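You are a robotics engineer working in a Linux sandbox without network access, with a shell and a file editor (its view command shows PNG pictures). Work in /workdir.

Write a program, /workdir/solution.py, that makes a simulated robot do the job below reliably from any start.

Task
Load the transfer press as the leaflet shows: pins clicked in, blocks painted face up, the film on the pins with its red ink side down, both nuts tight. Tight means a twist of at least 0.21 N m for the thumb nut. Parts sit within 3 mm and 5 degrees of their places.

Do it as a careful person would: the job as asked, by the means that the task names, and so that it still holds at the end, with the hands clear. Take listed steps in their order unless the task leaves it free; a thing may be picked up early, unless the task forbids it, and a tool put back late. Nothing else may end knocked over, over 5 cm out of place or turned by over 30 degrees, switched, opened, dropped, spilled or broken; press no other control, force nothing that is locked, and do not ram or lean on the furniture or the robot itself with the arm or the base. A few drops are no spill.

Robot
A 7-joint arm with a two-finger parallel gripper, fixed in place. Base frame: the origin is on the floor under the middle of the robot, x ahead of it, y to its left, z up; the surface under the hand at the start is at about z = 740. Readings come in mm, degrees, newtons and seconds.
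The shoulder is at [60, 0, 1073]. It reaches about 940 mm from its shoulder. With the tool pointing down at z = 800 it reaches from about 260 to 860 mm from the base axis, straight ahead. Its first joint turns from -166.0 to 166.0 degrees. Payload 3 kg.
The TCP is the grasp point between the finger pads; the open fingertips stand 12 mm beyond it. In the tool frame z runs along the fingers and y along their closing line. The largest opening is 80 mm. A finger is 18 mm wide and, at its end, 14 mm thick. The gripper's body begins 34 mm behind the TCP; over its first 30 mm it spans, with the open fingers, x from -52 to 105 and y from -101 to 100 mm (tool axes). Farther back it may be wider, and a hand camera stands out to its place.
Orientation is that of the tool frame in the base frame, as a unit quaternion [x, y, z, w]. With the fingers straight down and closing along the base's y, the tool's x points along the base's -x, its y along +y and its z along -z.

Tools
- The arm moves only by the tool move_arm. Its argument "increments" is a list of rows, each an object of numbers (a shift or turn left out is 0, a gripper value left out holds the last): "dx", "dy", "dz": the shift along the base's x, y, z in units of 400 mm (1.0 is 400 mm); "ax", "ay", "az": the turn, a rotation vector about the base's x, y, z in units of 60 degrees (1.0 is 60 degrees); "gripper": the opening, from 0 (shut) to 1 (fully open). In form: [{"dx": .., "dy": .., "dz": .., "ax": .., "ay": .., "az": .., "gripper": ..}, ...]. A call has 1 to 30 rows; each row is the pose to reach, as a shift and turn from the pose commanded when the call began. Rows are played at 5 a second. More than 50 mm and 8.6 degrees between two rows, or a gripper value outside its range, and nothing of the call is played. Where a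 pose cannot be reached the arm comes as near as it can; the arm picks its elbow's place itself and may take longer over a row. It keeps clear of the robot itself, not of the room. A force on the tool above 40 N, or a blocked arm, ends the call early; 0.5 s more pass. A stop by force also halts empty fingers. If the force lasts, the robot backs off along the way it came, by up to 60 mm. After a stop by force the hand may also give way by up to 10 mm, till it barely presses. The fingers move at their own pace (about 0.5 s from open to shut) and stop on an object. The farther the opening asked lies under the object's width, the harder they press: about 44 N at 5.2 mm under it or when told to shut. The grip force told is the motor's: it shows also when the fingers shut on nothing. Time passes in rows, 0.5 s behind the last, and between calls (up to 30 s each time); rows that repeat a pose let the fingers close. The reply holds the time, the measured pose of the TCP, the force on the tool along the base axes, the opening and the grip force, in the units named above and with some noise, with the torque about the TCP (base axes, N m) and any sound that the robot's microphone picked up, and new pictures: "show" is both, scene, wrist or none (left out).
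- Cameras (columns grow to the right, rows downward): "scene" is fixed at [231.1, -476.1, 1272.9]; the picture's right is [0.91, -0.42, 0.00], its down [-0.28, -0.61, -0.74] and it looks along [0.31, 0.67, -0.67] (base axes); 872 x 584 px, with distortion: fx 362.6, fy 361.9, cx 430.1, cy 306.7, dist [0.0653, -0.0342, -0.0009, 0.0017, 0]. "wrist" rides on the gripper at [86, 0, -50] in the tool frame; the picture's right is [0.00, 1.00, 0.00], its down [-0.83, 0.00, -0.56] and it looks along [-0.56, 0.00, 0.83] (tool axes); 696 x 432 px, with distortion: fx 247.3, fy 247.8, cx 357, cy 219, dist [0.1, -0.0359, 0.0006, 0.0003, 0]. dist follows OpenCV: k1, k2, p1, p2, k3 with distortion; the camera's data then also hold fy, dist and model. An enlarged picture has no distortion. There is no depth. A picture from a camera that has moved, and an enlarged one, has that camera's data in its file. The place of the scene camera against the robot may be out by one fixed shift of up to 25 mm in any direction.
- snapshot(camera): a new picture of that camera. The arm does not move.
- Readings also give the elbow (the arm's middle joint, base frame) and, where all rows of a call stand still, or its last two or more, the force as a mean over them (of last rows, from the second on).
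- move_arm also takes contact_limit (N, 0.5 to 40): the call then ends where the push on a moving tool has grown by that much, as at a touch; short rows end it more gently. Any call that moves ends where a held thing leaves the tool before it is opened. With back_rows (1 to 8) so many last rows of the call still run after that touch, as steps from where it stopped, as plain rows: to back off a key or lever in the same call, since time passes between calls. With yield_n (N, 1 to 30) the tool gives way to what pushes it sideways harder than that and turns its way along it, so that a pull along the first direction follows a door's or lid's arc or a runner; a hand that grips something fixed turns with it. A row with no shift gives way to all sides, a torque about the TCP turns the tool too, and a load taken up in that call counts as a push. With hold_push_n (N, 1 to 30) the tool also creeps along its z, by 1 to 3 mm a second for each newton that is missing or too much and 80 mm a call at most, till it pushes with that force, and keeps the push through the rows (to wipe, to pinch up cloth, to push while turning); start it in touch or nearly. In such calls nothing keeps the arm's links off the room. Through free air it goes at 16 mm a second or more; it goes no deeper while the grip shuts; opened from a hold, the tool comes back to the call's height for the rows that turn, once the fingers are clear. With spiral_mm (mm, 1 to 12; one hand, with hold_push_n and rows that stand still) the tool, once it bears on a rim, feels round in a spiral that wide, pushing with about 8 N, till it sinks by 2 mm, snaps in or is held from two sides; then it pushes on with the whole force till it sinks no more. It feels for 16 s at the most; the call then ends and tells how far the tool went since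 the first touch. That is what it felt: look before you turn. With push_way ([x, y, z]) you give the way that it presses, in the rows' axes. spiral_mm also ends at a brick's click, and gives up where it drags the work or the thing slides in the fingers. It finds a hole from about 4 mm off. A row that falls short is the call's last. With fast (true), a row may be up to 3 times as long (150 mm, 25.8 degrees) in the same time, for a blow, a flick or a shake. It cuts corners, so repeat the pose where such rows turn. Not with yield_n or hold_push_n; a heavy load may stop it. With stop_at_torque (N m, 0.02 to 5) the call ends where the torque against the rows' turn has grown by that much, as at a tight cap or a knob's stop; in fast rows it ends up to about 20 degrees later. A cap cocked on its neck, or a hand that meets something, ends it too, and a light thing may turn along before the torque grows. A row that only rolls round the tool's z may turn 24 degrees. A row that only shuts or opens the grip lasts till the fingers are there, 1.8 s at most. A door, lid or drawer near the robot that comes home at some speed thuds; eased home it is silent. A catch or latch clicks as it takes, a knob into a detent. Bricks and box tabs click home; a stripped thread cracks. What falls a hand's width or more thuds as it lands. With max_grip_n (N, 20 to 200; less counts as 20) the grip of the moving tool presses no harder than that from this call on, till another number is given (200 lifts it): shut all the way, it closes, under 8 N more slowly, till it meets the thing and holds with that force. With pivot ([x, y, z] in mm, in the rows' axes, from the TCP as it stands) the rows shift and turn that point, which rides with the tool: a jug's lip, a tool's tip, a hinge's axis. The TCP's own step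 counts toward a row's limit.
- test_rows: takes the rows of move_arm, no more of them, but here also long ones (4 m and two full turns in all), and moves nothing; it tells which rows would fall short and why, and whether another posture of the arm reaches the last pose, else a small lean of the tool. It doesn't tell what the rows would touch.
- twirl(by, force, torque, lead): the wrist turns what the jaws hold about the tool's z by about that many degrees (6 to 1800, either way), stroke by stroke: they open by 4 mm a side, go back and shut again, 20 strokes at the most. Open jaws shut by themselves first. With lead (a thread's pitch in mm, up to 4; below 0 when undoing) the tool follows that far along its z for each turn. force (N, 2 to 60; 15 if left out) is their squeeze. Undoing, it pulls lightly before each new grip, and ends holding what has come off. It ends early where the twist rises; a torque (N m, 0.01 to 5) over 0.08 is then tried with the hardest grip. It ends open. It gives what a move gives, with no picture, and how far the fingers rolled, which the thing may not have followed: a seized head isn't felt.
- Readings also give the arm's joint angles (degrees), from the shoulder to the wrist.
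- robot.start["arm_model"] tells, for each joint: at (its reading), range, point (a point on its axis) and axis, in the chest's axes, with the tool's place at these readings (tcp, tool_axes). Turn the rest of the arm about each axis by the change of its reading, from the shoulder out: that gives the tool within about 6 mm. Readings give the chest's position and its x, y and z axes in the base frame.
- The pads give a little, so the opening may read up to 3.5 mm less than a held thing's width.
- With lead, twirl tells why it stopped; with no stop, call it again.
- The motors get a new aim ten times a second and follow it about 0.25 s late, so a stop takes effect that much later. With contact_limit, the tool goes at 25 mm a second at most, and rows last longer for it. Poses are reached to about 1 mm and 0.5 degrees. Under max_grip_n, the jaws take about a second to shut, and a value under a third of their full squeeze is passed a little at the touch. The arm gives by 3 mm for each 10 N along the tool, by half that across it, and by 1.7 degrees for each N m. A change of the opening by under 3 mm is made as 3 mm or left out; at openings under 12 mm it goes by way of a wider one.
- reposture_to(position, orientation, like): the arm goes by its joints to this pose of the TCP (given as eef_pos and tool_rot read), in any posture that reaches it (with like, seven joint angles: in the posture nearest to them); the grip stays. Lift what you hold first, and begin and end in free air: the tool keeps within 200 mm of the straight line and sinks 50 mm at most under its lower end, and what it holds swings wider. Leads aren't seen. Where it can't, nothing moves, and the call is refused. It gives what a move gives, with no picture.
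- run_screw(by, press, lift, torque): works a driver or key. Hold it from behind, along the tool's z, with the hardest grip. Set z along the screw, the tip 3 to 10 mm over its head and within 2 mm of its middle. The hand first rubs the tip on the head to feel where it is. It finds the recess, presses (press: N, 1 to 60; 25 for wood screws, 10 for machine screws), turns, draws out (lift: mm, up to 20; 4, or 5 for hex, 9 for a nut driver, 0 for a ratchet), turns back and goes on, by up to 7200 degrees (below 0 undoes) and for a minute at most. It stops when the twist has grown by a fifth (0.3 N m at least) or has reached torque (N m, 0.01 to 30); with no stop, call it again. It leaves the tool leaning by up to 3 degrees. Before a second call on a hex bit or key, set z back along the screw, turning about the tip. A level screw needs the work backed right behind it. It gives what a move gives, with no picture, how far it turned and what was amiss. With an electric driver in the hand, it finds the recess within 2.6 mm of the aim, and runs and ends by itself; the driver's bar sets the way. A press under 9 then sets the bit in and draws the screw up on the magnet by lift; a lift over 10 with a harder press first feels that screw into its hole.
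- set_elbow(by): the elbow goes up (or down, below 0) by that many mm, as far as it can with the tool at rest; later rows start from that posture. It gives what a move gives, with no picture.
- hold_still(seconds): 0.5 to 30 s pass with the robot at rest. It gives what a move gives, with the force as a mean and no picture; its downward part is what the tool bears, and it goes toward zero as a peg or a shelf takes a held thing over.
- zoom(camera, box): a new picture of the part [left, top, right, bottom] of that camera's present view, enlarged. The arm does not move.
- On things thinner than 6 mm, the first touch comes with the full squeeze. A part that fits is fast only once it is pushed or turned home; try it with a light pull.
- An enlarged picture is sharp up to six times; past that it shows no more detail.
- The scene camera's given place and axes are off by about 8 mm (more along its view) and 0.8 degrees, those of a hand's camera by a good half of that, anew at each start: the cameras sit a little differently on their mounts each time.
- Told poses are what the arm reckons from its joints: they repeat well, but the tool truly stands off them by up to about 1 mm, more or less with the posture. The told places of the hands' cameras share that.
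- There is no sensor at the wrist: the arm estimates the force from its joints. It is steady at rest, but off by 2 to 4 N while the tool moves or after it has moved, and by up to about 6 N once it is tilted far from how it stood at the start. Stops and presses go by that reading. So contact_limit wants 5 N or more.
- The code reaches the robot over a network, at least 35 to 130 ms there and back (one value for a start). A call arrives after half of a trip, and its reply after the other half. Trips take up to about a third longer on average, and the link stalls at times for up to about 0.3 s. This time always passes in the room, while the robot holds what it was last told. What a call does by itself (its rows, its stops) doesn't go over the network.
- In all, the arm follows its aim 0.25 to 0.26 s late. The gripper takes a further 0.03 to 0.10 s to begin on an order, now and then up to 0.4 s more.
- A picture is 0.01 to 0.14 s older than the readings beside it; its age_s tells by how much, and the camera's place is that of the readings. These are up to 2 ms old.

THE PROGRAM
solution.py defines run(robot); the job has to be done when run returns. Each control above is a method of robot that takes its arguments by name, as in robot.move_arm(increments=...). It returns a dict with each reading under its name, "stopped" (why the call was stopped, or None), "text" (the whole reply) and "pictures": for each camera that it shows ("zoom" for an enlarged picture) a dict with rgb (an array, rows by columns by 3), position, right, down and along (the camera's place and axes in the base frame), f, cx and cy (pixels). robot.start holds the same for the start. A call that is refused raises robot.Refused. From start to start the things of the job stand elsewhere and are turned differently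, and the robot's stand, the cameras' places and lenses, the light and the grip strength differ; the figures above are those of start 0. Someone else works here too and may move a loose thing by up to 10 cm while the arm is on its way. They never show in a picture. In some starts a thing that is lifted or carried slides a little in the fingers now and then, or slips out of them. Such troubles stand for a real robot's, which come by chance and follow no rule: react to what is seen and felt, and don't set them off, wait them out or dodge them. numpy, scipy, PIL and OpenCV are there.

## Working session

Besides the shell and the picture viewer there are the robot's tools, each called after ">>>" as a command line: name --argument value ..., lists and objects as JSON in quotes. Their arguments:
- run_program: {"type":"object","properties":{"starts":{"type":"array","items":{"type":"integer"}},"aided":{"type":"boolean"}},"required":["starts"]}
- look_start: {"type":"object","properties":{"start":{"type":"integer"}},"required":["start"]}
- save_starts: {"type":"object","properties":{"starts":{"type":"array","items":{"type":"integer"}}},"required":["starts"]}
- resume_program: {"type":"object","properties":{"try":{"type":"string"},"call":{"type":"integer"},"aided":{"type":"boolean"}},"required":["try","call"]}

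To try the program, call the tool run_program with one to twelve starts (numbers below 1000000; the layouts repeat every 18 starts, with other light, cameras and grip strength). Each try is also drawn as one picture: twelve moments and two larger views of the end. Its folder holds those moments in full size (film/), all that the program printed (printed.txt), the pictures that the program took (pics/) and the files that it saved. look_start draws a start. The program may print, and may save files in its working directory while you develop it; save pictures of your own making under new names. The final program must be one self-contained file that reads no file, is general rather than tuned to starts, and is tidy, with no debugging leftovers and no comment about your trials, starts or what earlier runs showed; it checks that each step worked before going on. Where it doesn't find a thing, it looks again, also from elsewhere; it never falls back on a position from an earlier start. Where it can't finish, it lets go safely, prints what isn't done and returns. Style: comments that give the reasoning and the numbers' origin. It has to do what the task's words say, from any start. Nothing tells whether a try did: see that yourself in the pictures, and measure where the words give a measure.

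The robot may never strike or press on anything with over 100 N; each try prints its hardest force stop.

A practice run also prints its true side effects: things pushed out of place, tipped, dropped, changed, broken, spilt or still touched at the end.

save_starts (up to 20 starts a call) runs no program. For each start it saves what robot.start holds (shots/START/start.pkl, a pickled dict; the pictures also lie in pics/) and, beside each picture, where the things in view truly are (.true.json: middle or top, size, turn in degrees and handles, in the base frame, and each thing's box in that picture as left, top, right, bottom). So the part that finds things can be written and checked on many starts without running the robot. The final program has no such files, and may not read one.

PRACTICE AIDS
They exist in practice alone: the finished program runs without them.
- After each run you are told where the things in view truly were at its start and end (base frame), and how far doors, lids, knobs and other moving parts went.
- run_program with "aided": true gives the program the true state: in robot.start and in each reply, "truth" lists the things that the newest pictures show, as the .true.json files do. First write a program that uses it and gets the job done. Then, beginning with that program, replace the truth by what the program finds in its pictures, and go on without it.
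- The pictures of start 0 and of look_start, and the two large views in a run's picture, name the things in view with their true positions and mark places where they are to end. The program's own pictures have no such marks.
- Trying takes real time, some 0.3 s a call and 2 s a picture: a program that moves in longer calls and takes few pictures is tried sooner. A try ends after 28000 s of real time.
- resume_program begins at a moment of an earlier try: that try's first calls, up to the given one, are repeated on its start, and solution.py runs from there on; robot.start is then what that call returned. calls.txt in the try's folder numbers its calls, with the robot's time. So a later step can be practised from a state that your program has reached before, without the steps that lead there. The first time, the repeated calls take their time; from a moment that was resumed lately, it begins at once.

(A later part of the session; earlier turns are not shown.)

>>> run_program --starts '[85,86,87,88,89,90,91,92,93,94,95,96]'

```text
start 85: the program ran to its end; ended at 1906 s after 1239 calls; force stops 0; side effects: none; picture: runs/040_start85/film.png
truly, at the start (base frame, mm): white painting block middle [325.0, 504.0, 749.0], turned -28.0 degrees; yellow painting block middle [431.0, 508.0, 749.0], turned -125.0 degrees; blue painting block middle [250.0, 500.0, 749.0], turned 0.0 degrees; pressure collar middle [186.0, 518.0, 745.0], turned -99.0 degrees; pressure collar middle [87.0, 437.0, 745.0], turned 91.0 degrees; mounted film middle [61.0, 653.0, 823.0], turned 2.0 degrees; press platen middle [643.0, 632.0, 761.0], turned 82.0 degrees; register pin middle [53.0, 449.0, 747.0], turned 0.0 degrees; thumb nut middle [26.0, 741.0, 748.0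], turned -111.0 degrees; register pin middle [-42.0, 493.0, 747.0], turned 79.0 degrees; thumb nut middle [198.0, 469.0, 748.0], turned 72.0 degrees; fittings board middle [70.0, 523.0, 748.0], turned 0.0 degrees; film holder middle [62.0, 650.0, 756.0], turned 2.0 degrees
truly, at the end (base frame, mm): pressure collar middle [201.0, 623.0, 823.0], turned 162.0 degrees; pressure collar middle [439.0, 623.0, 823.0], turned -108.0 degrees; mounted film middle [320.0, 617.0, 799.0], turned 0.0 degrees; press platen middle [320.0, 623.0, 821.0], turned 0.0 degrees; register pin middle [270.0, 678.0, 788.0], turned 151.0 degrees; thumb nut middle [201.0, 623.0, 836.0], turned 68.0 degrees; register pin middle [370.0, 678.0, 788.0], turned -57.0 degrees; thumb nut middle [439.0, 623.0, 836.0], turned -37.0 degrees; transfer press middle [320.0, 634.0, 789.0], turned 0.0 degrees; leaflet middle [320.0, 802.0, 873.0], turned 0.0 degrees; brown mailer left inner wall middle [724.0, 568.0, 741.0], turned to -0.0 degrees (shut 90.0, open 0.0); brown mailer left wall top middle [755.0, 568.0, 741.0], turned to -0.0 degrees (shut 90.0, open 0.0); brown mailer left outer wall middle [787.0, 568.0, 741.0], turned to -0.0 degrees (shut 90.0, open 0.0); brown mailer left back ear middle [798.0, 647.0, 741.0], turned to 0.0 degrees (shut 90.0, open 0.0)
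truly, parts that move: brown mailer left inner wall turns from 90 (shut) to 0 (open) degrees: -0 at the start, -0 to -0 on the way, -0 at the end; brown mailer left wall top turns from 90 (shut) to 0 (open) degrees: -0 at the start, -0 to -0 on the way, -0 at the end; brown mailer left outer wall turns from 90 (shut) to 0 (open) degrees: -0 at the start, -0 to -0 on the way, -0 at the end; brown mailer left back ear turns from 90 (shut) to 0 (open) degrees: 0 at the start, 0 to 0 on the way, 0 at the end; brown mailer left lid wing turns from 90 (shut) to 0 (open) degrees: 0 at the start, 0 to 0 on the way, 0 at the end; brown mailer left front ear turns from 90 (shut) to 0 (open) degrees: -0 at the start, -0 to -0 on the way, -0 at the end
The press is loaded.
The first nut bore a twist of 0.43 N m, so it is tight.
The second nut bore a twist of 0.47 N m, so it is tight.

start 86: the program ran to its end; ended at 2135 s after 1583 calls; force stops 2, the hardest at 40 N; side effects: none; picture: runs/040_start86/film.png
truly, at the start (base frame, mm): white painting block middle [338.0, 600.0, 749.0], turned 6.0 degrees; yellow painting block middle [480.0, 604.0, 749.0], turned -161.0 degrees; blue painting block middle [217.0, 559.0, 749.0], turned -170.0 degrees; pressure collar middle [200.0, 640.0, 745.0], turned 145.0 degrees; pressure collar middle [130.0, 557.0, 745.0], turned -30.0 degrees; mounted film middle [48.0, 753.0, 823.0], turned 0.0 degrees; press platen middle [616.0, 682.0, 761.0], turned 77.0 degrees; register pin middle [-68.0, 666.0, 747.0], turned 101.0 degrees; thumb nut middle [299.0, 583.0, 748.0], turned -72.0 degrees; register pin middle [85.0, 535.0, 747.0], turned 135.0 degrees; thumb nut middle [39.0, 664.0, 764.0], turned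 -118.0 degrees; fittings board middle [67.0, 634.0, 748.0], turned -3.0 degrees
truly, at the end (base frame, mm): pressure collar middle [198.0, 723.0, 822.0], turned -87.0 degrees; pressure collar middle [436.0, 717.0, 823.0], turned 65.0 degrees; mounted film middle [318.0, 715.0, 799.0], turned -1.0 degrees; press platen middle [316.0, 721.0, 821.0], turned -2.0 degrees; register pin middle [268.0, 777.0, 788.0], turned -108.0 degrees; thumb nut middle [198.0, 724.0, 835.0], turned 43.0 degrees; register pin middle [368.0, 775.0, 788.0], turned -97.0 degrees; thumb nut middle [436.0, 718.0, 836.0], turned -72.0 degrees; transfer press middle [317.0, 732.0, 789.0], turned -1.0 degrees; leaflet middle [320.0, 902.0, 873.0], turned 0.0 degrees; brown mailer left inner wall middle [724.0, 667.0, 741.0], turned to -0.0 degrees (shut 90.0, open 0.0); fittings board middle [67.0, 634.0, 748.0], turned -3.0 degrees; film holder middle [48.0, 751.0, 756.0], turned -1.0 degrees; brown mailer left lid wing middle [807.0, 827.0, 741.0], turned to 0.0 degrees (shut 90.0, open 0.0)
truly, parts that move: brown mailer left inner wall turns from 90 (shut) to 0 (open) degrees: -0 at the start, -0 to -0 on the way, -0 at the end; brown mailer left outer wall turns from 90 (shut) to 0 (open) degrees: -0 at the start, -0 to -0 on the way, -0 at the end; brown mailer left back ear turns from 90 (shut) to 0 (open) degrees: 0 at the start, 0 to 0 on the way, 0 at the end; brown mailer left front ear turns from 90 (shut) to 0 (open) degrees: -0 at the start, -0 to -0 on the way, -0 at the end; brown mailer left wall top turns from 90 (shut) to 0 (open) degrees: -0 at the start, -0 to -0 on the way, -0 at the end; brown mailer left lid wing turns from 90 (shut) to 0 (open) degrees: 0 at the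 start, 0 to 0 on the way, 0 at the end
The press is loaded.
The first nut bore a twist of 0.29 N m, so it is tight.
The second nut bore a twist of 0.42 N m, so it is tight.

start 87: the program ran to its end; ended at 1770 s after 1129 calls; force stops 0; side effects: none; picture: runs/040_start87/film.png
truly, at the start (base frame, mm): white painting block middle [589.0, 94.0, 749.0], turned 107.0 degrees; yellow painting block middle [712.0, 203.0, 749.0], turned -39.0 degrees; blue painting block middle [416.0, 259.0, 749.0], turned 127.0 degrees; pressure collar middle [513.0, 213.0, 745.0], turned 27.0 degrees; pressure collar middle [252.0, 420.0, 761.0], turned 97.0 degrees; mounted film middle [389.0, 534.0, 823.0], turned -45.0 degrees; press platen middle [809.0, 135.0, 761.0], turned 35.0 degrees; register pin middle [470.0, 313.0, 747.0], turned -45.0 degrees; thumb nut middle [211.0, 458.0, 764.0], turned -123.0 degrees; register pin middle [350.0, 301.0, 747.0], turned -108.0 degrees; thumb nut middle [466.0, 159.0, 748.0], turned 111.0 degrees; transfer press middle [568.0, 328.0, 789.0], turned -45.0 degrees
truly, at the end (base frame, mm): pressure collar middle [644.0, 236.0, 823.0], turned -68.0 degrees; pressure collar middle [475.0, 404.0, 822.0], turned -59.0 degrees; mounted film middle [557.0, 315.0, 799.0], turned -45.0 degrees; press platen middle [560.0, 321.0, 821.0], turned -45.0 degrees; register pin middle [635.0, 324.0, 788.0], turned -136.0 degrees; thumb nut middle [476.0, 404.0, 835.0], turned -27.0 degrees; register pin middle [564.0, 394.0, 788.0], turned -133.0 degrees; thumb nut middle [645.0, 236.0, 835.0], turned -54.0 degrees; transfer press middle [568.0, 328.0, 789.0], turned -45.0 degrees; leaflet middle [687.0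, 447.0, 873.0], turned -45.0 degrees; brown mailer left inner wall middle [807.0, -4.0, 741.0], turned to -0.0 degrees (shut 90.0, open 0.0); brown mailer left wall top middle [829.0, -26.0, 741.0], turned to -0.0 degrees (shut 90.0, open 0.0); brown mailer left outer wall middle [852.0, -49.0, 741.0], turned to -0.0 degrees (shut 90.0, open 0.0); brown mailer left back ear middle [915.0, -1.0, 741.0], turned to 0.0 degrees (shut 90.0, open 0.0)
truly, parts that move: brown mailer left inner wall turns from 90 (shut) to 0 (open) degrees: -0 at the start, -0 to -0 on the way, -0 at the end; brown mailer left wall top turns from 90 (shut) to 0 (open) degrees: -0 at the start, -0 to -0 on the way, -0 at the end; brown mailer left outer wall turns from 90 (shut) to 0 (open) degrees: -0 at the start, -0 to -0 on the way, -0 at the end; brown mailer left back ear turns from 90 (shut) to 0 (open) degrees: 0 at the start, 0 to 0 on the way, 0 at the end; brown mailer left lid wing turns from 90 (shut) to 0 (open) degrees: 0 at the start, 0 to 0 on the way, 0 at the end; brown mailer left front ear turns from 90 (shut) to 0 (open) degrees: -0 at the start, -0 to -0 on the way, -0 at the end
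Trouble with the white block: a move ended early (stopped in row 5: the held thing left the tool; the commanded pose is now the measured one).
Trouble with the white block: the white block slipped out of the fingers.
The press is loaded.
The first nut bore a twist of 0.49 N m, so it is tight.
The second nut bore a twist of 0.43 N m, so it is tight.

start 88: the program ran to its end; ended at 2211 s after 1540 calls; force stops 1, the hardest at 40 N; side effects: none; picture: runs/040_start88/film.png
truly, at the start (base frame, mm): white painting block middle [370.0, 350.0, 749.0], turned -59.0 degrees; yellow painting block middle [436.0, 256.0, 749.0], turned 165.0 degrees; blue painting block middle [287.0, 383.0, 749.0], turned -21.0 degrees; pressure collar middle [137.0, 586.0, 761.0], turned -167.0 degrees; pressure collar middle [107.0, 508.0, 745.0], turned 90.0 degrees; mounted film middle [252.0, 662.0, 823.0], turned -43.0 degrees; press platen middle [665.0, 266.0, 761.0], turned 29.0 degrees; register pin middle [61.0, 551.0, 747.0], turned 158.0 degrees; thumb nut middle [108.0, 677.0, 748.0], turned -44.0 degrees; register pin middle [240.0, 450.0, 747.0], turned 28.0 degrees; thumb nut middle [218.0, 484.0, 752.0], turned -126.0 degrees; fittings board middle [172.0, 568.0, 748.0], turned -45.0 degrees; film holder middle [251.0, 660.0, 756.0], turned -43.0 degrees; transfer press middle [427.0, 470.0, 789.0], turned -45.0 degrees
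truly, at the end (base frame, mm): pressure collar middle [336.0, 547.0, 823.0], turned 34.0 degrees; pressure collar middle [498.0, 373.0, 823.0], turned -28.0 degrees; mounted film middle [413.0, 456.0, 799.0], turned -47.0 degrees; press platen middle [418.0, 460.0, 821.0], turned 133.0 degrees; register pin middle [423.0, 534.0, 788.0], turned -133.0 degrees; thumb nut middle [498.0, 373.0, 836.0], turned 139.0 degrees; register pin middle [492.0, 461.0, 788.0], turned -138.0 degrees; thumb nut middle [336.0, 547.0, 836.0], turned -162.0 degrees; transfer press middle [425.0, 468.0, 789.0], turned -47.0 degrees; leaflet middle [546.0, 588.0, 873.0], turned -45.0 degrees; brown mailer left inner wall middle [665.0, 137.0, 741.0], turned to -0.0 degrees (shut 90.0, open 0.0); brown mailer left wall top middle [688.0, 115.0, 741.0], turned to -0.0 degrees (shut 90.0, open 0.0); brown mailer left outer wall middle [711.0, 92.0, 741.0], turned to -0.0 degrees (shut 90.0, open 0.0); brown mailer left back ear middle [774.0, 141.0, 741.0], turned to 0.0 degrees (shut 90.0, open 0.0)
truly, parts that move: brown mailer left inner wall turns from 90 (shut) to 0 (open) degrees: -0 at the start, -0 to -0 on the way, -0 at the end; brown mailer left wall top turns from 90 (shut) to 0 (open) degrees: -0 at the start, -0 to -0 on the way, -0 at the end; brown mailer left outer wall turns from 90 (shut) to 0 (open) degrees: -0 at the start, -0 to -0 on the way, -0 at the end; brown mailer left back ear turns from 90 (shut) to 0 (open) degrees: 0 at the start, 0 to 0 on the way, 0 at the end; brown mailer left lid wing turns from 90 (shut) to 0 (open) degrees: 0 at the start, 0 to 0 on the way, 0 at the end; brown mailer left front ear turns from 90 (shut) to 0 (open) degrees: -0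 at the start, -0 to -0 on the way, -0 at the end
The press is loaded.
The first nut bore a twist of 0.32 N m, so it is tight.
The second nut bore a twist of 0.40 N m, so it is tight.

start 89: the program ran to its end; ended at 2275 s after 1491 calls; force stops 1, the hardest at 40 N; side effects: none; picture: runs/040_start89/film.png
truly, at the start (base frame, mm): white painting block middle [566.0, 3.0, 749.0], turned 153.0 degrees; yellow painting block middle [472.0, 82.0, 749.0], turned 70.0 degrees; blue painting block middle [371.0, 158.0, 749.0], turned -66.0 degrees; pressure collar middle [429.0, 158.0, 745.0], turned 88.0 degrees; pressure collar middle [330.0, 216.0, 745.0], turned -110.0 degrees; mounted film middle [357.0, 427.0, 823.0], turned -45.0 degrees; press platen middle [792.0, 76.0, 761.0], turned 52.0 degrees; register pin middle [407.0, 495.0, 747.0], turned 157.0 degrees; thumb nut middle [312.0, 291.0, 764.0], turned -97.0 degrees; register pin middle [354.0, 261.0, 747.0], turned 6.0 degrees; thumb nut middle [238.0, 419.0, 755.0], turned -138.0 degrees
truly, at the end (base frame, mm): pressure collar middle [441.0, 300.0, 823.0], turned 22.0 degrees; pressure collar middle [604.0, 127.0, 823.0], turned 23.0 degrees; mounted film middle [519.0, 211.0, 799.0], turned -46.0 degrees; press platen middle [522.0, 215.0, 821.0], turned -47.0 degrees; register pin middle [596.0, 215.0, 788.0], turned 59.0 degrees; thumb nut middle [440.0, 300.0, 836.0], turned 69.0 degrees; register pin middle [528.0, 288.0, 788.0], turned -145.0 degrees; thumb nut middle [604.0, 128.0, 836.0], turned -144.0 degrees; transfer press middle [530.0, 222.0, 789.0], turned -47.0 degrees; leaflet middle [652.0, 341.0, 873.0], turned -45.0 degrees; brown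 mailer left inner wall middle [772.0, -110.0, 741.0], turned to -0.0 degrees (shut 90.0, open 0.0); brown mailer left wall top middle [794.0, -133.0, 741.0], turned to -0.0 degrees (shut 90.0, open 0.0); brown mailer left outer wall middle [817.0, -156.0, 741.0], turned to -0.0 degrees (shut 90.0, open 0.0); brown mailer left back ear middle [880.0, -107.0, 741.0], turned to 0.0 degrees (shut 90.0, open 0.0)
truly, parts that move: brown mailer left inner wall turns from 90 (shut) to 0 (open) degrees: -0 at the start, -0 to -0 on the way, -0 at the end; brown mailer left wall top turns from 90 (shut) to 0 (open) degrees: -0 at the start, -0 to -0 on the way, -0 at the end; brown mailer left outer wall turns from 90 (shut) to 0 (open) degrees: -0 at the start, -0 to -0 on the way, -0 at the end; brown mailer left back ear turns from 90 (shut) to 0 (open) degrees: 0 at the start, 0 to 0 on the way, 0 at the end; brown mailer left lid wing turns from 90 (shut) to 0 (open) degrees: 0 at the start, 0 to 0 on the way, 0 at the end; brown mailer left front ear turns from 90 (shut) to 0 (open) degrees: -0 at the start, -0 to -0 on the way, -0 at the end
The press is loaded.
The first nut bore a twist of 0.36 N m, so it is tight.
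The second nut bore a twist of 0.42 N m, so it is tight.

start 90: the program ran to its end; ended at 1832 s after 1216 calls; force stops 0; side effects: none; picture: runs/040_start90/film.png
truly, at the start (base frame, mm): white painting block middle [476.0, 147.0, 749.0], turned -49.0 degrees; yellow painting block middle [686.0, 73.0, 749.0], turned 126.0 degrees; blue painting block middle [560.0, 72.0, 749.0], turned -131.0 degrees; pressure collar middle [337.0, 309.0, 761.0], turned 133.0 degrees; pressure collar middle [221.0, 318.0, 745.0], turned -65.0 degrees; mounted film middle [384.0, 467.0, 823.0], turned -41.0 degrees; press platen middle [757.0, 3.0, 761.0], turned 50.0 degrees; register pin middle [251.0, 442.0, 747.0], turned -149.0 degrees; thumb nut middle [312.0, 248.0, 748.0], turned -166.0 degrees; register pin middle [198.0, 409.0, 747.0], turned -131.0 degrees; thumb nut middle [467.0, 207.0, 748.0], turned -62.0 degrees; fittings board middle [314.0, 356.0, 748.0], turned -44.0 degrees; transfer press middle [568.0, 257.0, 789.0], turned -45.0 degrees; film holder middle [382.0, 465.0, 756.0], turned -41.0 degrees; leaflet middle [687.0, 376.0, 873.0], turned -45.0 degrees
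truly, at the end (base frame, mm): pressure collar middle [476.0, 333.0, 823.0], turned -32.0 degrees; pressure collar middle [644.0, 165.0, 823.0], turned 50.0 degrees; mounted film middle [556.0, 246.0, 799.0], turned -44.0 degrees; press platen middle [561.0, 249.0, 821.0], turned -45.0 degrees; register pin middle [634.0, 252.0, 788.0], turned -118.0 degrees; thumb nut middle [644.0, 165.0, 836.0], turned 68.0 degrees; register pin middle [563.0, 323.0, 788.0], turned -151.0 degrees; thumb nut middle [476.0, 333.0, 836.0], turned 104.0 degrees; transfer press middle [568.0, 257.0, 789.0], turned -45.0 degrees; leaflet middle [687.0, 376.0, 873.0], turned -45.0 degrees; brown mailer left inner wall middle [807.0, -75.0, 741.0], turned to -0.0 degrees (shut 90.0, open 0.0); brown mailer left wall top middle [829.0, -97.0, 741.0], turned to -0.0 degrees (shut 90.0, open 0.0); brown mailer left outer wall middle [852.0, -120.0, 741.0], turned to -0.0 degrees (shut 90.0, open 0.0); brown mailer left back ear middle [915.0, -71.0, 741.0], turned to 0.0 degrees (shut 90.0, open 0.0)
truly, parts that move: brown mailer left inner wall turns from 90 (shut) to 0 (open) degrees: -0 at the start, -0 to -0 on the way, -0 at the end; brown mailer left wall top turns from 90 (shut) to 0 (open) degrees: -0 at the start, -0 to -0 on the way, -0 at the end; brown mailer left outer wall turns from 90 (shut) to 0 (open) degrees: -0 at the start, -0 to -0 on the way, -0 at the end; brown mailer left back ear turns from 90 (shut) to 0 (open) degrees: 0 at the start, 0 to 0 on the way, 0 at the end; brown mailer left lid wing turns from 90 (shut) to 0 (open) degrees: 0 at the start, 0 to 0 on the way, 0 at the end; brown mailer left front ear turns from 90 (shut) to 0 (open) degrees: -0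 at the start, -0 to -0 on the way, -0 at the end
The press is loaded.
The first nut bore a twist of 0.54 N m, so it is tight.
The second nut bore a twist of 0.46 N m, so it is tight.

start 91: the program ran to its end; ended at 2059 s after 1448 calls; force stops 1, the hardest at 40 N; side effects: none; picture: runs/040_start91/film.png
truly, at the start (base frame, mm): white painting block middle [502.0, 427.0, 749.0], turned -14.0 degrees; yellow painting block middle [397.0, 460.0, 749.0], turned -5.0 degrees; blue painting block middle [222.0, 405.0, 749.0], turned -3.0 degrees; pressure collar middle [16.0, 463.0, 761.0], turned -140.0 degrees; pressure collar middle [62.0, 438.0, 761.0], turned 163.0 degrees; mounted film middle [48.0, 603.0, 823.0], turned 0.0 degrees; press platen middle [622.0, 666.0, 761.0], turned 74.0 degrees; register pin middle [-48.0, 418.0, 747.0], turned 15.0 degrees; thumb nut middle [171.0, 483.0, 748.0], turned -68.0 degrees; register pin middle [-63.0, 489.0, 747.0], turned -124.0 degrees; thumb nut middle [294.0, 426.0, 748.0], turned 154.0 degrees; fittings board middle [72.0, 478.0, 748.0], turned 0.0 degrees; film holder middle [48.0, 600.0, 756.0], turned 0.0 degrees; transfer press middle [320.0, 584.0, 789.0], turned 0.0 degrees
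truly, at the end (base frame, mm): pressure collar middle [443.0, 544.0, 822.0], turned 74.0 degrees; pressure collar middle [206.0, 568.0, 822.0], turned 27.0 degrees; mounted film middle [325.0, 550.0, 799.0], turned -5.0 degrees; press platen middle [324.0, 556.0, 821.0], turned -6.0 degrees; register pin middle [281.0, 615.0, 788.0], turned -99.0 degrees; thumb nut middle [443.0, 544.0, 835.0], turned 26.0 degrees; register pin middle [380.0, 606.0, 788.0], turned -93.0 degrees; thumb nut middle [207.0, 568.0, 835.0], turned -67.0 degrees; transfer press middle [326.0, 567.0, 789.0], turned -6.0 degrees; leaflet middle [320.0, 752.0, 873.0], turned 0.0 degrees; brown mailer left back ear middle [798.0, 597.0, 741.0], turned to 0.0 degrees (shut 90.0, open 0.0); fittings board middle [72.0, 478.0, 748.0], turned 0.0 degrees
truly, parts that move: brown mailer left inner wall turns from 90 (shut) to 0 (open) degrees: -0 at the start, -0 to -0 on the way, -0 at the end; brown mailer left wall top turns from 90 (shut) to 0 (open) degrees: -0 at the start, -0 to -0 on the way, -0 at the end; brown mailer left outer wall turns from 90 (shut) to 0 (open) degrees: -0 at the start, -0 to -0 on the way, -0 at the end; brown mailer left back ear turns from 90 (shut) to 0 (open) degrees: 0 at the start, 0 to 0 on the way, 0 at the end; brown mailer left front ear turns from 90 (shut) to 0 (open) degrees: -0 at the start, -0 to -0 on the way, -0 at the end; brown mailer left lid wing turns from 90 (shut) to 0 (open) degrees: 0 at the start, 0 to 0 on the way, 0 at the end
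Trouble with the second nut: the second nut is not on its stud.
The press is loaded.
The first nut bore a twist of 0.33 N m, so it is tight.
The second nut bore a twist of 0.27 N m, so it is tight.

start 92: the program ran to its end; ended at 2681 s after 1667 calls; force stops 1, the hardest at 40 N; side effects: none; picture: runs/040_start92/film.png
truly, at the start (base frame, mm): white painting block middle [596.0, 115.0, 749.0], turned -43.0 degrees; yellow painting block middle [633.0, 17.0, 749.0], turned -133.0 degrees; blue painting block middle [529.0, 184.0, 749.0], turned -42.0 degrees; pressure collar middle [542.0, 98.0, 752.0], turned 109.0 degrees; pressure collar middle [370.0, 330.0, 761.0], turned -79.0 degrees; mounted film middle [499.0, 413.0, 823.0], turned -45.0 degrees; press platen middle [919.0, 62.0, 761.0], turned 42.0 degrees; register pin middle [513.0, 251.0, 747.0], turned 48.0 degrees; thumb nut middle [276.0, 373.0, 748.0], turned -129.0 degrees; register pin middle [455.0, 197.0, 747.0], turned 120.0 degrees; thumb nut middle [534.0, 496.0, 748.0], turned -122.0 degrees; fittings board middle [415.0, 331.0, 748.0], turned -44.0 degrees; transfer press middle [675.0, 222.0, 789.0], turned -45.0 degrees
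truly, at the end (base frame, mm): pressure collar middle [749.0, 130.0, 823.0], turned -64.0 degrees; pressure collar middle [582.0, 300.0, 822.0], turned 146.0 degrees; mounted film middle [663.0, 211.0, 799.0], turned -45.0 degrees; press platen middle [666.0, 215.0, 821.0], turned -46.0 degrees; register pin middle [740.0, 218.0, 788.0], turned -118.0 degrees; thumb nut middle [749.0, 130.0, 836.0], turned 86.0 degrees; register pin middle [670.0, 289.0, 788.0], turned -130.0 degrees; thumb nut middle [582.0, 300.0, 835.0], turned -51.0 degrees; transfer press middle [674.0, 223.0, 789.0], turned -45.0 degrees; leaflet middle [793.0, 341.0, 873.0], turned -45.0 degrees; brown mailer left inner wall middle [913.0, -110.0, 741.0], turned to -0.0 degrees (shut 90.0, open 0.0); brown mailer left wall top middle [935.0, -132.0, 741.0], turned to -0.0 degrees (shut 90.0, open 0.0); brown mailer left outer wall middle [958.0, -155.0, 741.0], turned to -0.0 degrees (shut 90.0, open 0.0); brown mailer left back ear middle [1021.0, -107.0, 741.0], turned to 0.0 degrees (shut 90.0, open 0.0)
truly, parts that move: brown mailer left inner wall turns from 90 (shut) to 0 (open) degrees: -0 at the start, -0 to -0 on the way, -0 at the end; brown mailer left wall top turns from 90 (shut) to 0 (open) degrees: -0 at the start, -0 to -0 on the way, -0 at the end; brown mailer left outer wall turns from 90 (shut) to 0 (open) degrees: -0 at the start, -0 to -0 on the way, -0 at the end; brown mailer left back ear turns from 90 (shut) to 0 (open) degrees: 0 at the start, 0 to 0 on the way, 0 at the end; brown mailer left lid wing turns from 90 (shut) to 0 (open) degrees: 0 at the start, 0 to 0 on the way, 0 at the end; brown mailer left front ear turns from 90 (shut) to 0 (open) degrees: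 -0 at the start, -0 to -0 on the way, -0 at the end
Trouble with the blue block: the blue block does not go into its place.
Trouble with the first nut: a move ended early (stopped in row 4: the held thing left the tool; the commanded pose is now the measured one).
Trouble with the first nut: the first nut does not come tight on its collar.
The press is loaded.
The first nut bore a twist of 0.44 N m, so it is tight.
The second nut bore a twist of 0.42 N m, so it is tight.

start 93: the program ran to its end; ended at 2312 s after 1535 calls; force stops 2, the hardest at 40 N; side effects: none; picture: runs/040_start93/film.png
truly, at the start (base frame, mm): white painting block middle [547.0, 108.0, 749.0], turned -60.0 degrees; yellow painting block middle [630.0, -5.0, 749.0], turned 170.0 degrees; blue painting block middle [465.0, 187.0, 749.0], turned -55.0 degrees; pressure collar middle [381.0, 392.0, 745.0], turned 154.0 degrees; pressure collar middle [254.0, 418.0, 745.0], turned -36.0 degrees; mounted film middle [425.0, 427.0, 823.0], turned -45.0 degrees; press platen middle [874.0, 55.0, 761.0], turned 37.0 degrees; register pin middle [291.0, 274.0, 747.0], turned 111.0 degrees; thumb nut middle [385.0, 199.0, 748.0], turned 148.0 degrees; register pin middle [422.0, 257.0, 747.0], turned -156.0 degrees; thumb nut middle [495.0, 104.0, 752.0], turned -103.0 degrees; fittings board middle [349.0, 320.0, 748.0], turned -45.0 degrees; film holder middle [423.0, 426.0, 756.0], turned -45.0 degrees; transfer press middle [604.0, 222.0, 789.0], turned -45.0 degrees; leaflet middle [722.0, 341.0, 873.0], turned -45.0 degrees
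truly, at the end (base frame, mm): pressure collar middle [673.0, 125.0, 823.0], turned 58.0 degrees; pressure collar middle [511.0, 299.0, 823.0], turned 167.0 degrees; mounted film middle [589.0, 208.0, 799.0], turned -46.0 degrees; press platen middle [592.0, 211.0, 821.0], turned -47.0 degrees; register pin middle [666.0, 213.0, 788.0], turned -47.0 degrees; thumb nut middle [511.0, 299.0, 836.0], turned -57.0 degrees; register pin middle [598.0, 286.0, 788.0], turned -135.0 degrees; thumb nut middle [673.0, 125.0, 836.0], turned 151.0 degrees; transfer press middle [600.0, 220.0, 789.0], turned -47.0 degrees; leaflet middle [722.0, 341.0, 873.0], turned -45.0 degrees; brown mailer left inner wall middle [842.0, -110.0, 741.0], turned to -0.0 degrees (shut 90.0, open 0.0); brown mailer left wall top middle [865.0, -133.0, 741.0], turned to -0.0 degrees (shut 90.0, open 0.0); brown mailer left outer wall middle [887.0, -156.0, 741.0], turned to -0.0 degrees (shut 90.0, open 0.0); brown mailer left back ear middle [950.0, -107.0, 741.0], turned to 0.0 degrees (shut 90.0, open 0.0)
truly, parts that move: brown mailer left inner wall turns from 90 (shut) to 0 (open) degrees: -0 at the start, -0 to -0 on the way, -0 at the end; brown mailer left wall top turns from 90 (shut) to 0 (open) degrees: -0 at the start, -0 to -0 on the way, -0 at the end; brown mailer left outer wall turns from 90 (shut) to 0 (open) degrees: -0 at the start, -0 to -0 on the way, -0 at the end; brown mailer left back ear turns from 90 (shut) to 0 (open) degrees: 0 at the start, 0 to 0 on the way, 0 at the end; brown mailer left lid wing turns from 90 (shut) to 0 (open) degrees: 0 at the start, 0 to 0 on the way, 0 at the end; brown mailer left front ear turns from 90 (shut) to 0 (open) degrees: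 -0 at the start, -0 to -0 on the way, -0 at the end
Trouble with the second pin: a move ended early (stopped in row 22: the held thing left the tool; the commanded pose is now the measured one).
The press is loaded.
The first nut bore a twist of 0.44 N m, so it is tight.
The second nut bore a twist of 0.50 N m, so it is tight.

start 94: the program ran to its end; ended at 1979 s after 1381 calls; force stops 2, the hardest at 40 N; side effects: none; picture: runs/040_start94/film.png
truly, at the start (base frame, mm): white painting block middle [613.0, 166.0, 749.0], turned -35.0 degrees; yellow painting block middle [678.0, 132.0, 749.0], turned -39.0 degrees; blue painting block middle [566.0, 212.0, 749.0], turned -45.0 degrees; pressure collar middle [492.0, 354.0, 761.0], turned -121.0 degrees; pressure collar middle [528.0, 274.0, 745.0], turned 4.0 degrees; mounted film middle [531.0, 463.0, 823.0], turned -45.0 degrees; press platen middle [921.0, 43.0, 761.0], turned 30.0 degrees; register pin middle [348.0, 427.0, 747.0], turned 163.0 degrees; thumb nut middle [410.0, 478.0, 748.0], turned 65.0 degrees; register pin middle [614.0, 565.0, 747.0], turned 168.0 degrees; thumb nut middle [494.0, 214.0, 748.0], turned -79.0 degrees; fittings board middle [455.0, 356.0, 748.0], turned -45.0 degrees; film holder middle [529.0, 461.0, 756.0], turned -45.0 degrees; transfer press middle [710.0, 258.0, 789.0], turned -45.0 degrees
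truly, at the end (base frame, mm): pressure collar middle [618.0, 335.0, 822.0], turned 92.0 degrees; pressure collar middle [783.0, 163.0, 823.0], turned 157.0 degrees; mounted film middle [697.0, 245.0, 799.0], turned -45.0 degrees; press platen middle [701.0, 250.0, 821.0], turned 134.0 degrees; register pin middle [706.0, 324.0, 788.0], turned -132.0 degrees; thumb nut middle [618.0, 335.0, 835.0], turned 125.0 degrees; register pin middle [775.0, 252.0, 788.0], turned -120.0 degrees; thumb nut middle [784.0, 164.0, 836.0], turned 170.0 degrees; transfer press middle [709.0, 257.0, 789.0], turned -46.0 degrees; leaflet middle [828.0, 376.0, 873.0], turned -45.0 degrees; brown mailer left inner wall middle [948.0, -75.0, 741.0], turned to -0.0 degrees (shut 90.0, open 0.0); brown mailer left wall top middle [971.0, -97.0, 741.0], turned to -0.0 degrees (shut 90.0, open 0.0); brown mailer left outer wall middle [994.0, -120.0, 741.0], turned to -0.0 degrees (shut 90.0, open 0.0); brown mailer left back ear middle [1057.0, -71.0, 741.0], turned to 0.0 degrees (shut 90.0, open 0.0)
truly, parts that move: brown mailer left inner wall turns from 90 (shut) to 0 (open) degrees: -0 at the start, -0 to -0 on the way, -0 at the end; brown mailer left wall top turns from 90 (shut) to 0 (open) degrees: -0 at the start, -0 to -0 on the way, -0 at the end; brown mailer left outer wall turns from 90 (shut) to 0 (open) degrees: -0 at the start, -0 to -0 on the way, -0 at the end; brown mailer left back ear turns from 90 (shut) to 0 (open) degrees: 0 at the start, 0 to 0 on the way, 0 at the end; brown mailer left front ear turns from 90 (shut) to 0 (open) degrees: -0 at the start, -0 to -0 on the way, -0 at the end; brown mailer left lid wing turns from 90 (shut) to 0 (open) degrees: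 0 at the start, 0 to 0 on the way, 0 at the end
Trouble with the first pin: the first pin does not go into its place.
Trouble with the first nut: a move ended early (stopped in row 4: the held thing left the tool; the commanded pose is now the measured one).
The press is loaded.
The first nut bore a twist of 0.38 N m, so it is tight.
The second nut bore a twist of 0.55 N m, so it is tight.

start 95: the program ran to its end; ended at 2028 s after 1347 calls; force stops 4, the hardest at 40 N; side effects: none; picture: runs/040_start95/film.png
truly, at the start (base frame, mm): white painting block middle [547.0, 83.0, 749.0], turned -23.0 degrees; yellow painting block middle [612.0, -24.0, 749.0], turned -102.0 degrees; blue painting block middle [478.0, 150.0, 749.0], turned -57.0 degrees; pressure collar middle [380.0, 348.0, 761.0], turned 147.0 degrees; pressure collar middle [331.0, 385.0, 761.0], turned -91.0 degrees; mounted film middle [434.0, 417.0, 823.0], turned -45.0 degrees; press platen middle [825.0, 21.0, 761.0], turned -141.0 degrees; register pin middle [231.0, 370.0, 747.0], turned 72.0 degrees; thumb nut middle [596.0, 78.0, 748.0], turned 108.0 degrees; register pin middle [425.0, 220.0, 747.0], turned 53.0 degrees; thumb nut middle [266.0, 427.0, 748.0], turned 102.0 degrees; fittings board middle [363.0, 317.0, 748.0], turned -48.0 degrees; film holder middle [433.0, 415.0, 756.0], turned -45.0 degrees
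truly, at the end (base frame, mm): pressure collar middle [511.0, 307.0, 823.0], turned 6.0 degrees; pressure collar middle [664.0, 125.0, 823.0], turned 118.0 degrees; mounted film middle [584.0, 212.0, 799.0], turned -50.0 degrees; press platen middle [588.0, 217.0, 821.0], turned 130.0 degrees; register pin middle [598.0, 290.0, 788.0], turned -133.0 degrees; thumb nut middle [512.0, 307.0, 836.0], turned -75.0 degrees; register pin middle [662.0, 213.0, 788.0], turned -129.0 degrees; thumb nut middle [665.0, 125.0, 836.0], turned -59.0 degrees; transfer press middle [597.0, 223.0, 789.0], turned -50.0 degrees; leaflet middle [722.0, 341.0, 873.0], turned -45.0 degrees; brown mailer left inner wall middle [842.0, -110.0, 741.0], turned to -0.0 degrees (shut 90.0, open 0.0); brown mailer left wall top middle [865.0, -133.0, 741.0], turned to -0.0 degrees (shut 90.0, open 0.0); fittings board middle [363.0, 317.0, 748.0], turned -48.0 degrees; film holder middle [433.0, 415.0, 756.0], turned -45.0 degrees; brown mailer left outer wall middle [887.0, -155.0, 741.0], turned to -0.0 degrees (shut 90.0, open 0.0)
truly, parts that move: brown mailer left inner wall turns from 90 (shut) to 0 (open) degrees: -0 at the start, -0 to -0 on the way, -0 at the end; brown mailer left wall top turns from 90 (shut) to 0 (open) degrees: -0 at the start, -0 to -0 on the way, -0 at the end; brown mailer left outer wall turns from 90 (shut) to 0 (open) degrees: -0 at the start, -0 to -0 on the way, -0 at the end; brown mailer left back ear turns from 90 (shut) to 0 (open) degrees: 0 at the start, 0 to 0 on the way, 0 at the end; brown mailer left lid wing turns from 90 (shut) to 0 (open) degrees: 0 at the start, 0 to 0 on the way, 0 at the end; brown mailer left front ear turns from 90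 (shut) to 0 (open) degrees: -0 at the start, -0 to -0 on the way, -0 at the end
The press is loaded.
The first nut bore a twist of 0.30 N m, so it is tight.
The second nut bore a twist of 0.33 N m, so it is tight.

start 96: the program ran to its end; ended at 2091 s after 1422 calls; force stops 0; side effects: none; picture: runs/040_start96/film.png
truly, at the start (base frame, mm): white painting block middle [604.0, 156.0, 749.0], turned -45.0 degrees; yellow painting block middle [707.0, 75.0, 749.0], turned 130.0 degrees; blue painting block middle [547.0, 217.0, 749.0], turned -48.0 degrees; pressure collar middle [334.0, 348.0, 745.0], turned 22.0 degrees; pressure collar middle [488.0, 385.0, 761.0], turned 90.0 degrees; mounted film middle [495.0, 498.0, 823.0], turned -45.0 degrees; press platen middle [871.0, 52.0, 761.0], turned 26.0 degrees; register pin middle [568.0, 588.0, 747.0], turned -116.0 degrees; thumb nut middle [387.0, 469.0, 764.0], turned 146.0 degrees; register pin middle [267.0, 416.0, 747.0], turned -32.0 degrees; thumb nut middle [561.0, 163.0, 752.0], turned -7.0 degrees; fittings board middle [421.0, 404.0, 748.0], turned -46.0 degrees; film holder middle [493.0, 496.0, 756.0], turned -45.0 degrees
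truly, at the end (base frame, mm): pressure collar middle [738.0, 192.0, 823.0], turned -126.0 degrees; pressure collar middle [582.0, 371.0, 823.0], turned -99.0 degrees; mounted film middle [657.0, 278.0, 799.0], turned -49.0 degrees; press platen middle [660.0, 282.0, 821.0], turned -49.0 degrees; register pin middle [734.0, 280.0, 788.0], turned -139.0 degrees; thumb nut middle [581.0, 371.0, 836.0], turned -39.0 degrees; register pin middle [668.0, 355.0, 788.0], turned -145.0 degrees; thumb nut middle [738.0, 192.0, 836.0], turned -117.0 degrees; transfer press middle [668.0, 289.0, 789.0], turned -49.0 degrees; leaflet middle [793.0, 411.0, 873.0], turned -45.0 degrees; brown mailer left inner wall middle [913.0, -40.0, 741.0], turned to -0.0 degrees (shut 90.0, open 0.0); brown mailer left wall top middle [935.0, -62.0, 741.0], turned to -0.0 degrees (shut 90.0, open 0.0); brown mailer left outer wall middle [958.0, -85.0, 741.0], turned to -0.0 degrees (shut 90.0, open 0.0)
truly, parts that move: brown mailer left inner wall turns from 90 (shut) to 0 (open) degrees: -0 at the start, -0 to -0 on the way, -0 at the end; brown mailer left wall top turns from 90 (shut) to 0 (open) degrees: -0 at the start, -0 to -0 on the way, -0 at the end; brown mailer left outer wall turns from 90 (shut) to 0 (open) degrees: -0 at the start, -0 to -0 on the way, -0 at the end; brown mailer left back ear turns from 90 (shut) to 0 (open) degrees: 0 at the start, 0 to 0 on the way, 0 at the end; brown mailer left front ear turns from 90 (shut) to 0 (open) degrees: -0 at the start, -0 to -0 on the way, -0 at the end
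Trouble with the platen: the platen does not go into its place.
The press is loaded.
The first nut bore a twist of 0.43 N m, so it is tight.
The second nut bore a twist of 0.30 N m, so it is tight.
```

```bash
cd /workdir; wc -l src/*.py; cat dev/sum.sh; cat dev/log.sh; ls runs | tail -15
```

```text
   216 src/10_geometry.py
   273 src/20_vision.py
    93 src/30_models.py
   189 src/40_arm.py
    67 src/50_bench.py
   216 src/55_parts.py
   234 src/60_cell.py
   294 src/65_finder.py
   123 src/70_grips.py
   367 src/80_handling.py
   366 src/90_job.py
  2438 total
#!/bin/bash
# sum.sh run-prefix [width]: the story of each drop
for d in /workdir/runs/$1*; do echo "== $d"; grep -E '^(DROP|LOST|TROUBLE|FAILED|DONE|STOP|HUB|stroke|Traceback|.*Error|CHECK )' $d/dbg.txt | sed 's/  */ /g; s/a move ended early/early/; s/^TROUBLE [a-z]* [a-z]* /T /' | cut -c1-${2:-130} | awk '/^DONE/{printf "%s ", $0; next}{print}'; echo; done
#!/bin/bash
# log.sh run-prefix [from-pattern]
for d in /workdir/runs/$1*; do echo "== $d"; grep -v '^   pic' $d/dbg.txt | sed -n "/${2:-.}/,\$p" | sed 's/stopped in row/row/; s/: the force on the tool changed by as much//; s/ | \[\]//; s/  */ /g' | cut -c1-${3:-220}; done
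037_start81
038_start81
039_start25
040_start85
040_start86
040_start87
040_start88
040_start89
040_start90
040_start91
040_start92
040_start93
040_start94
040_start95
040_start96
```

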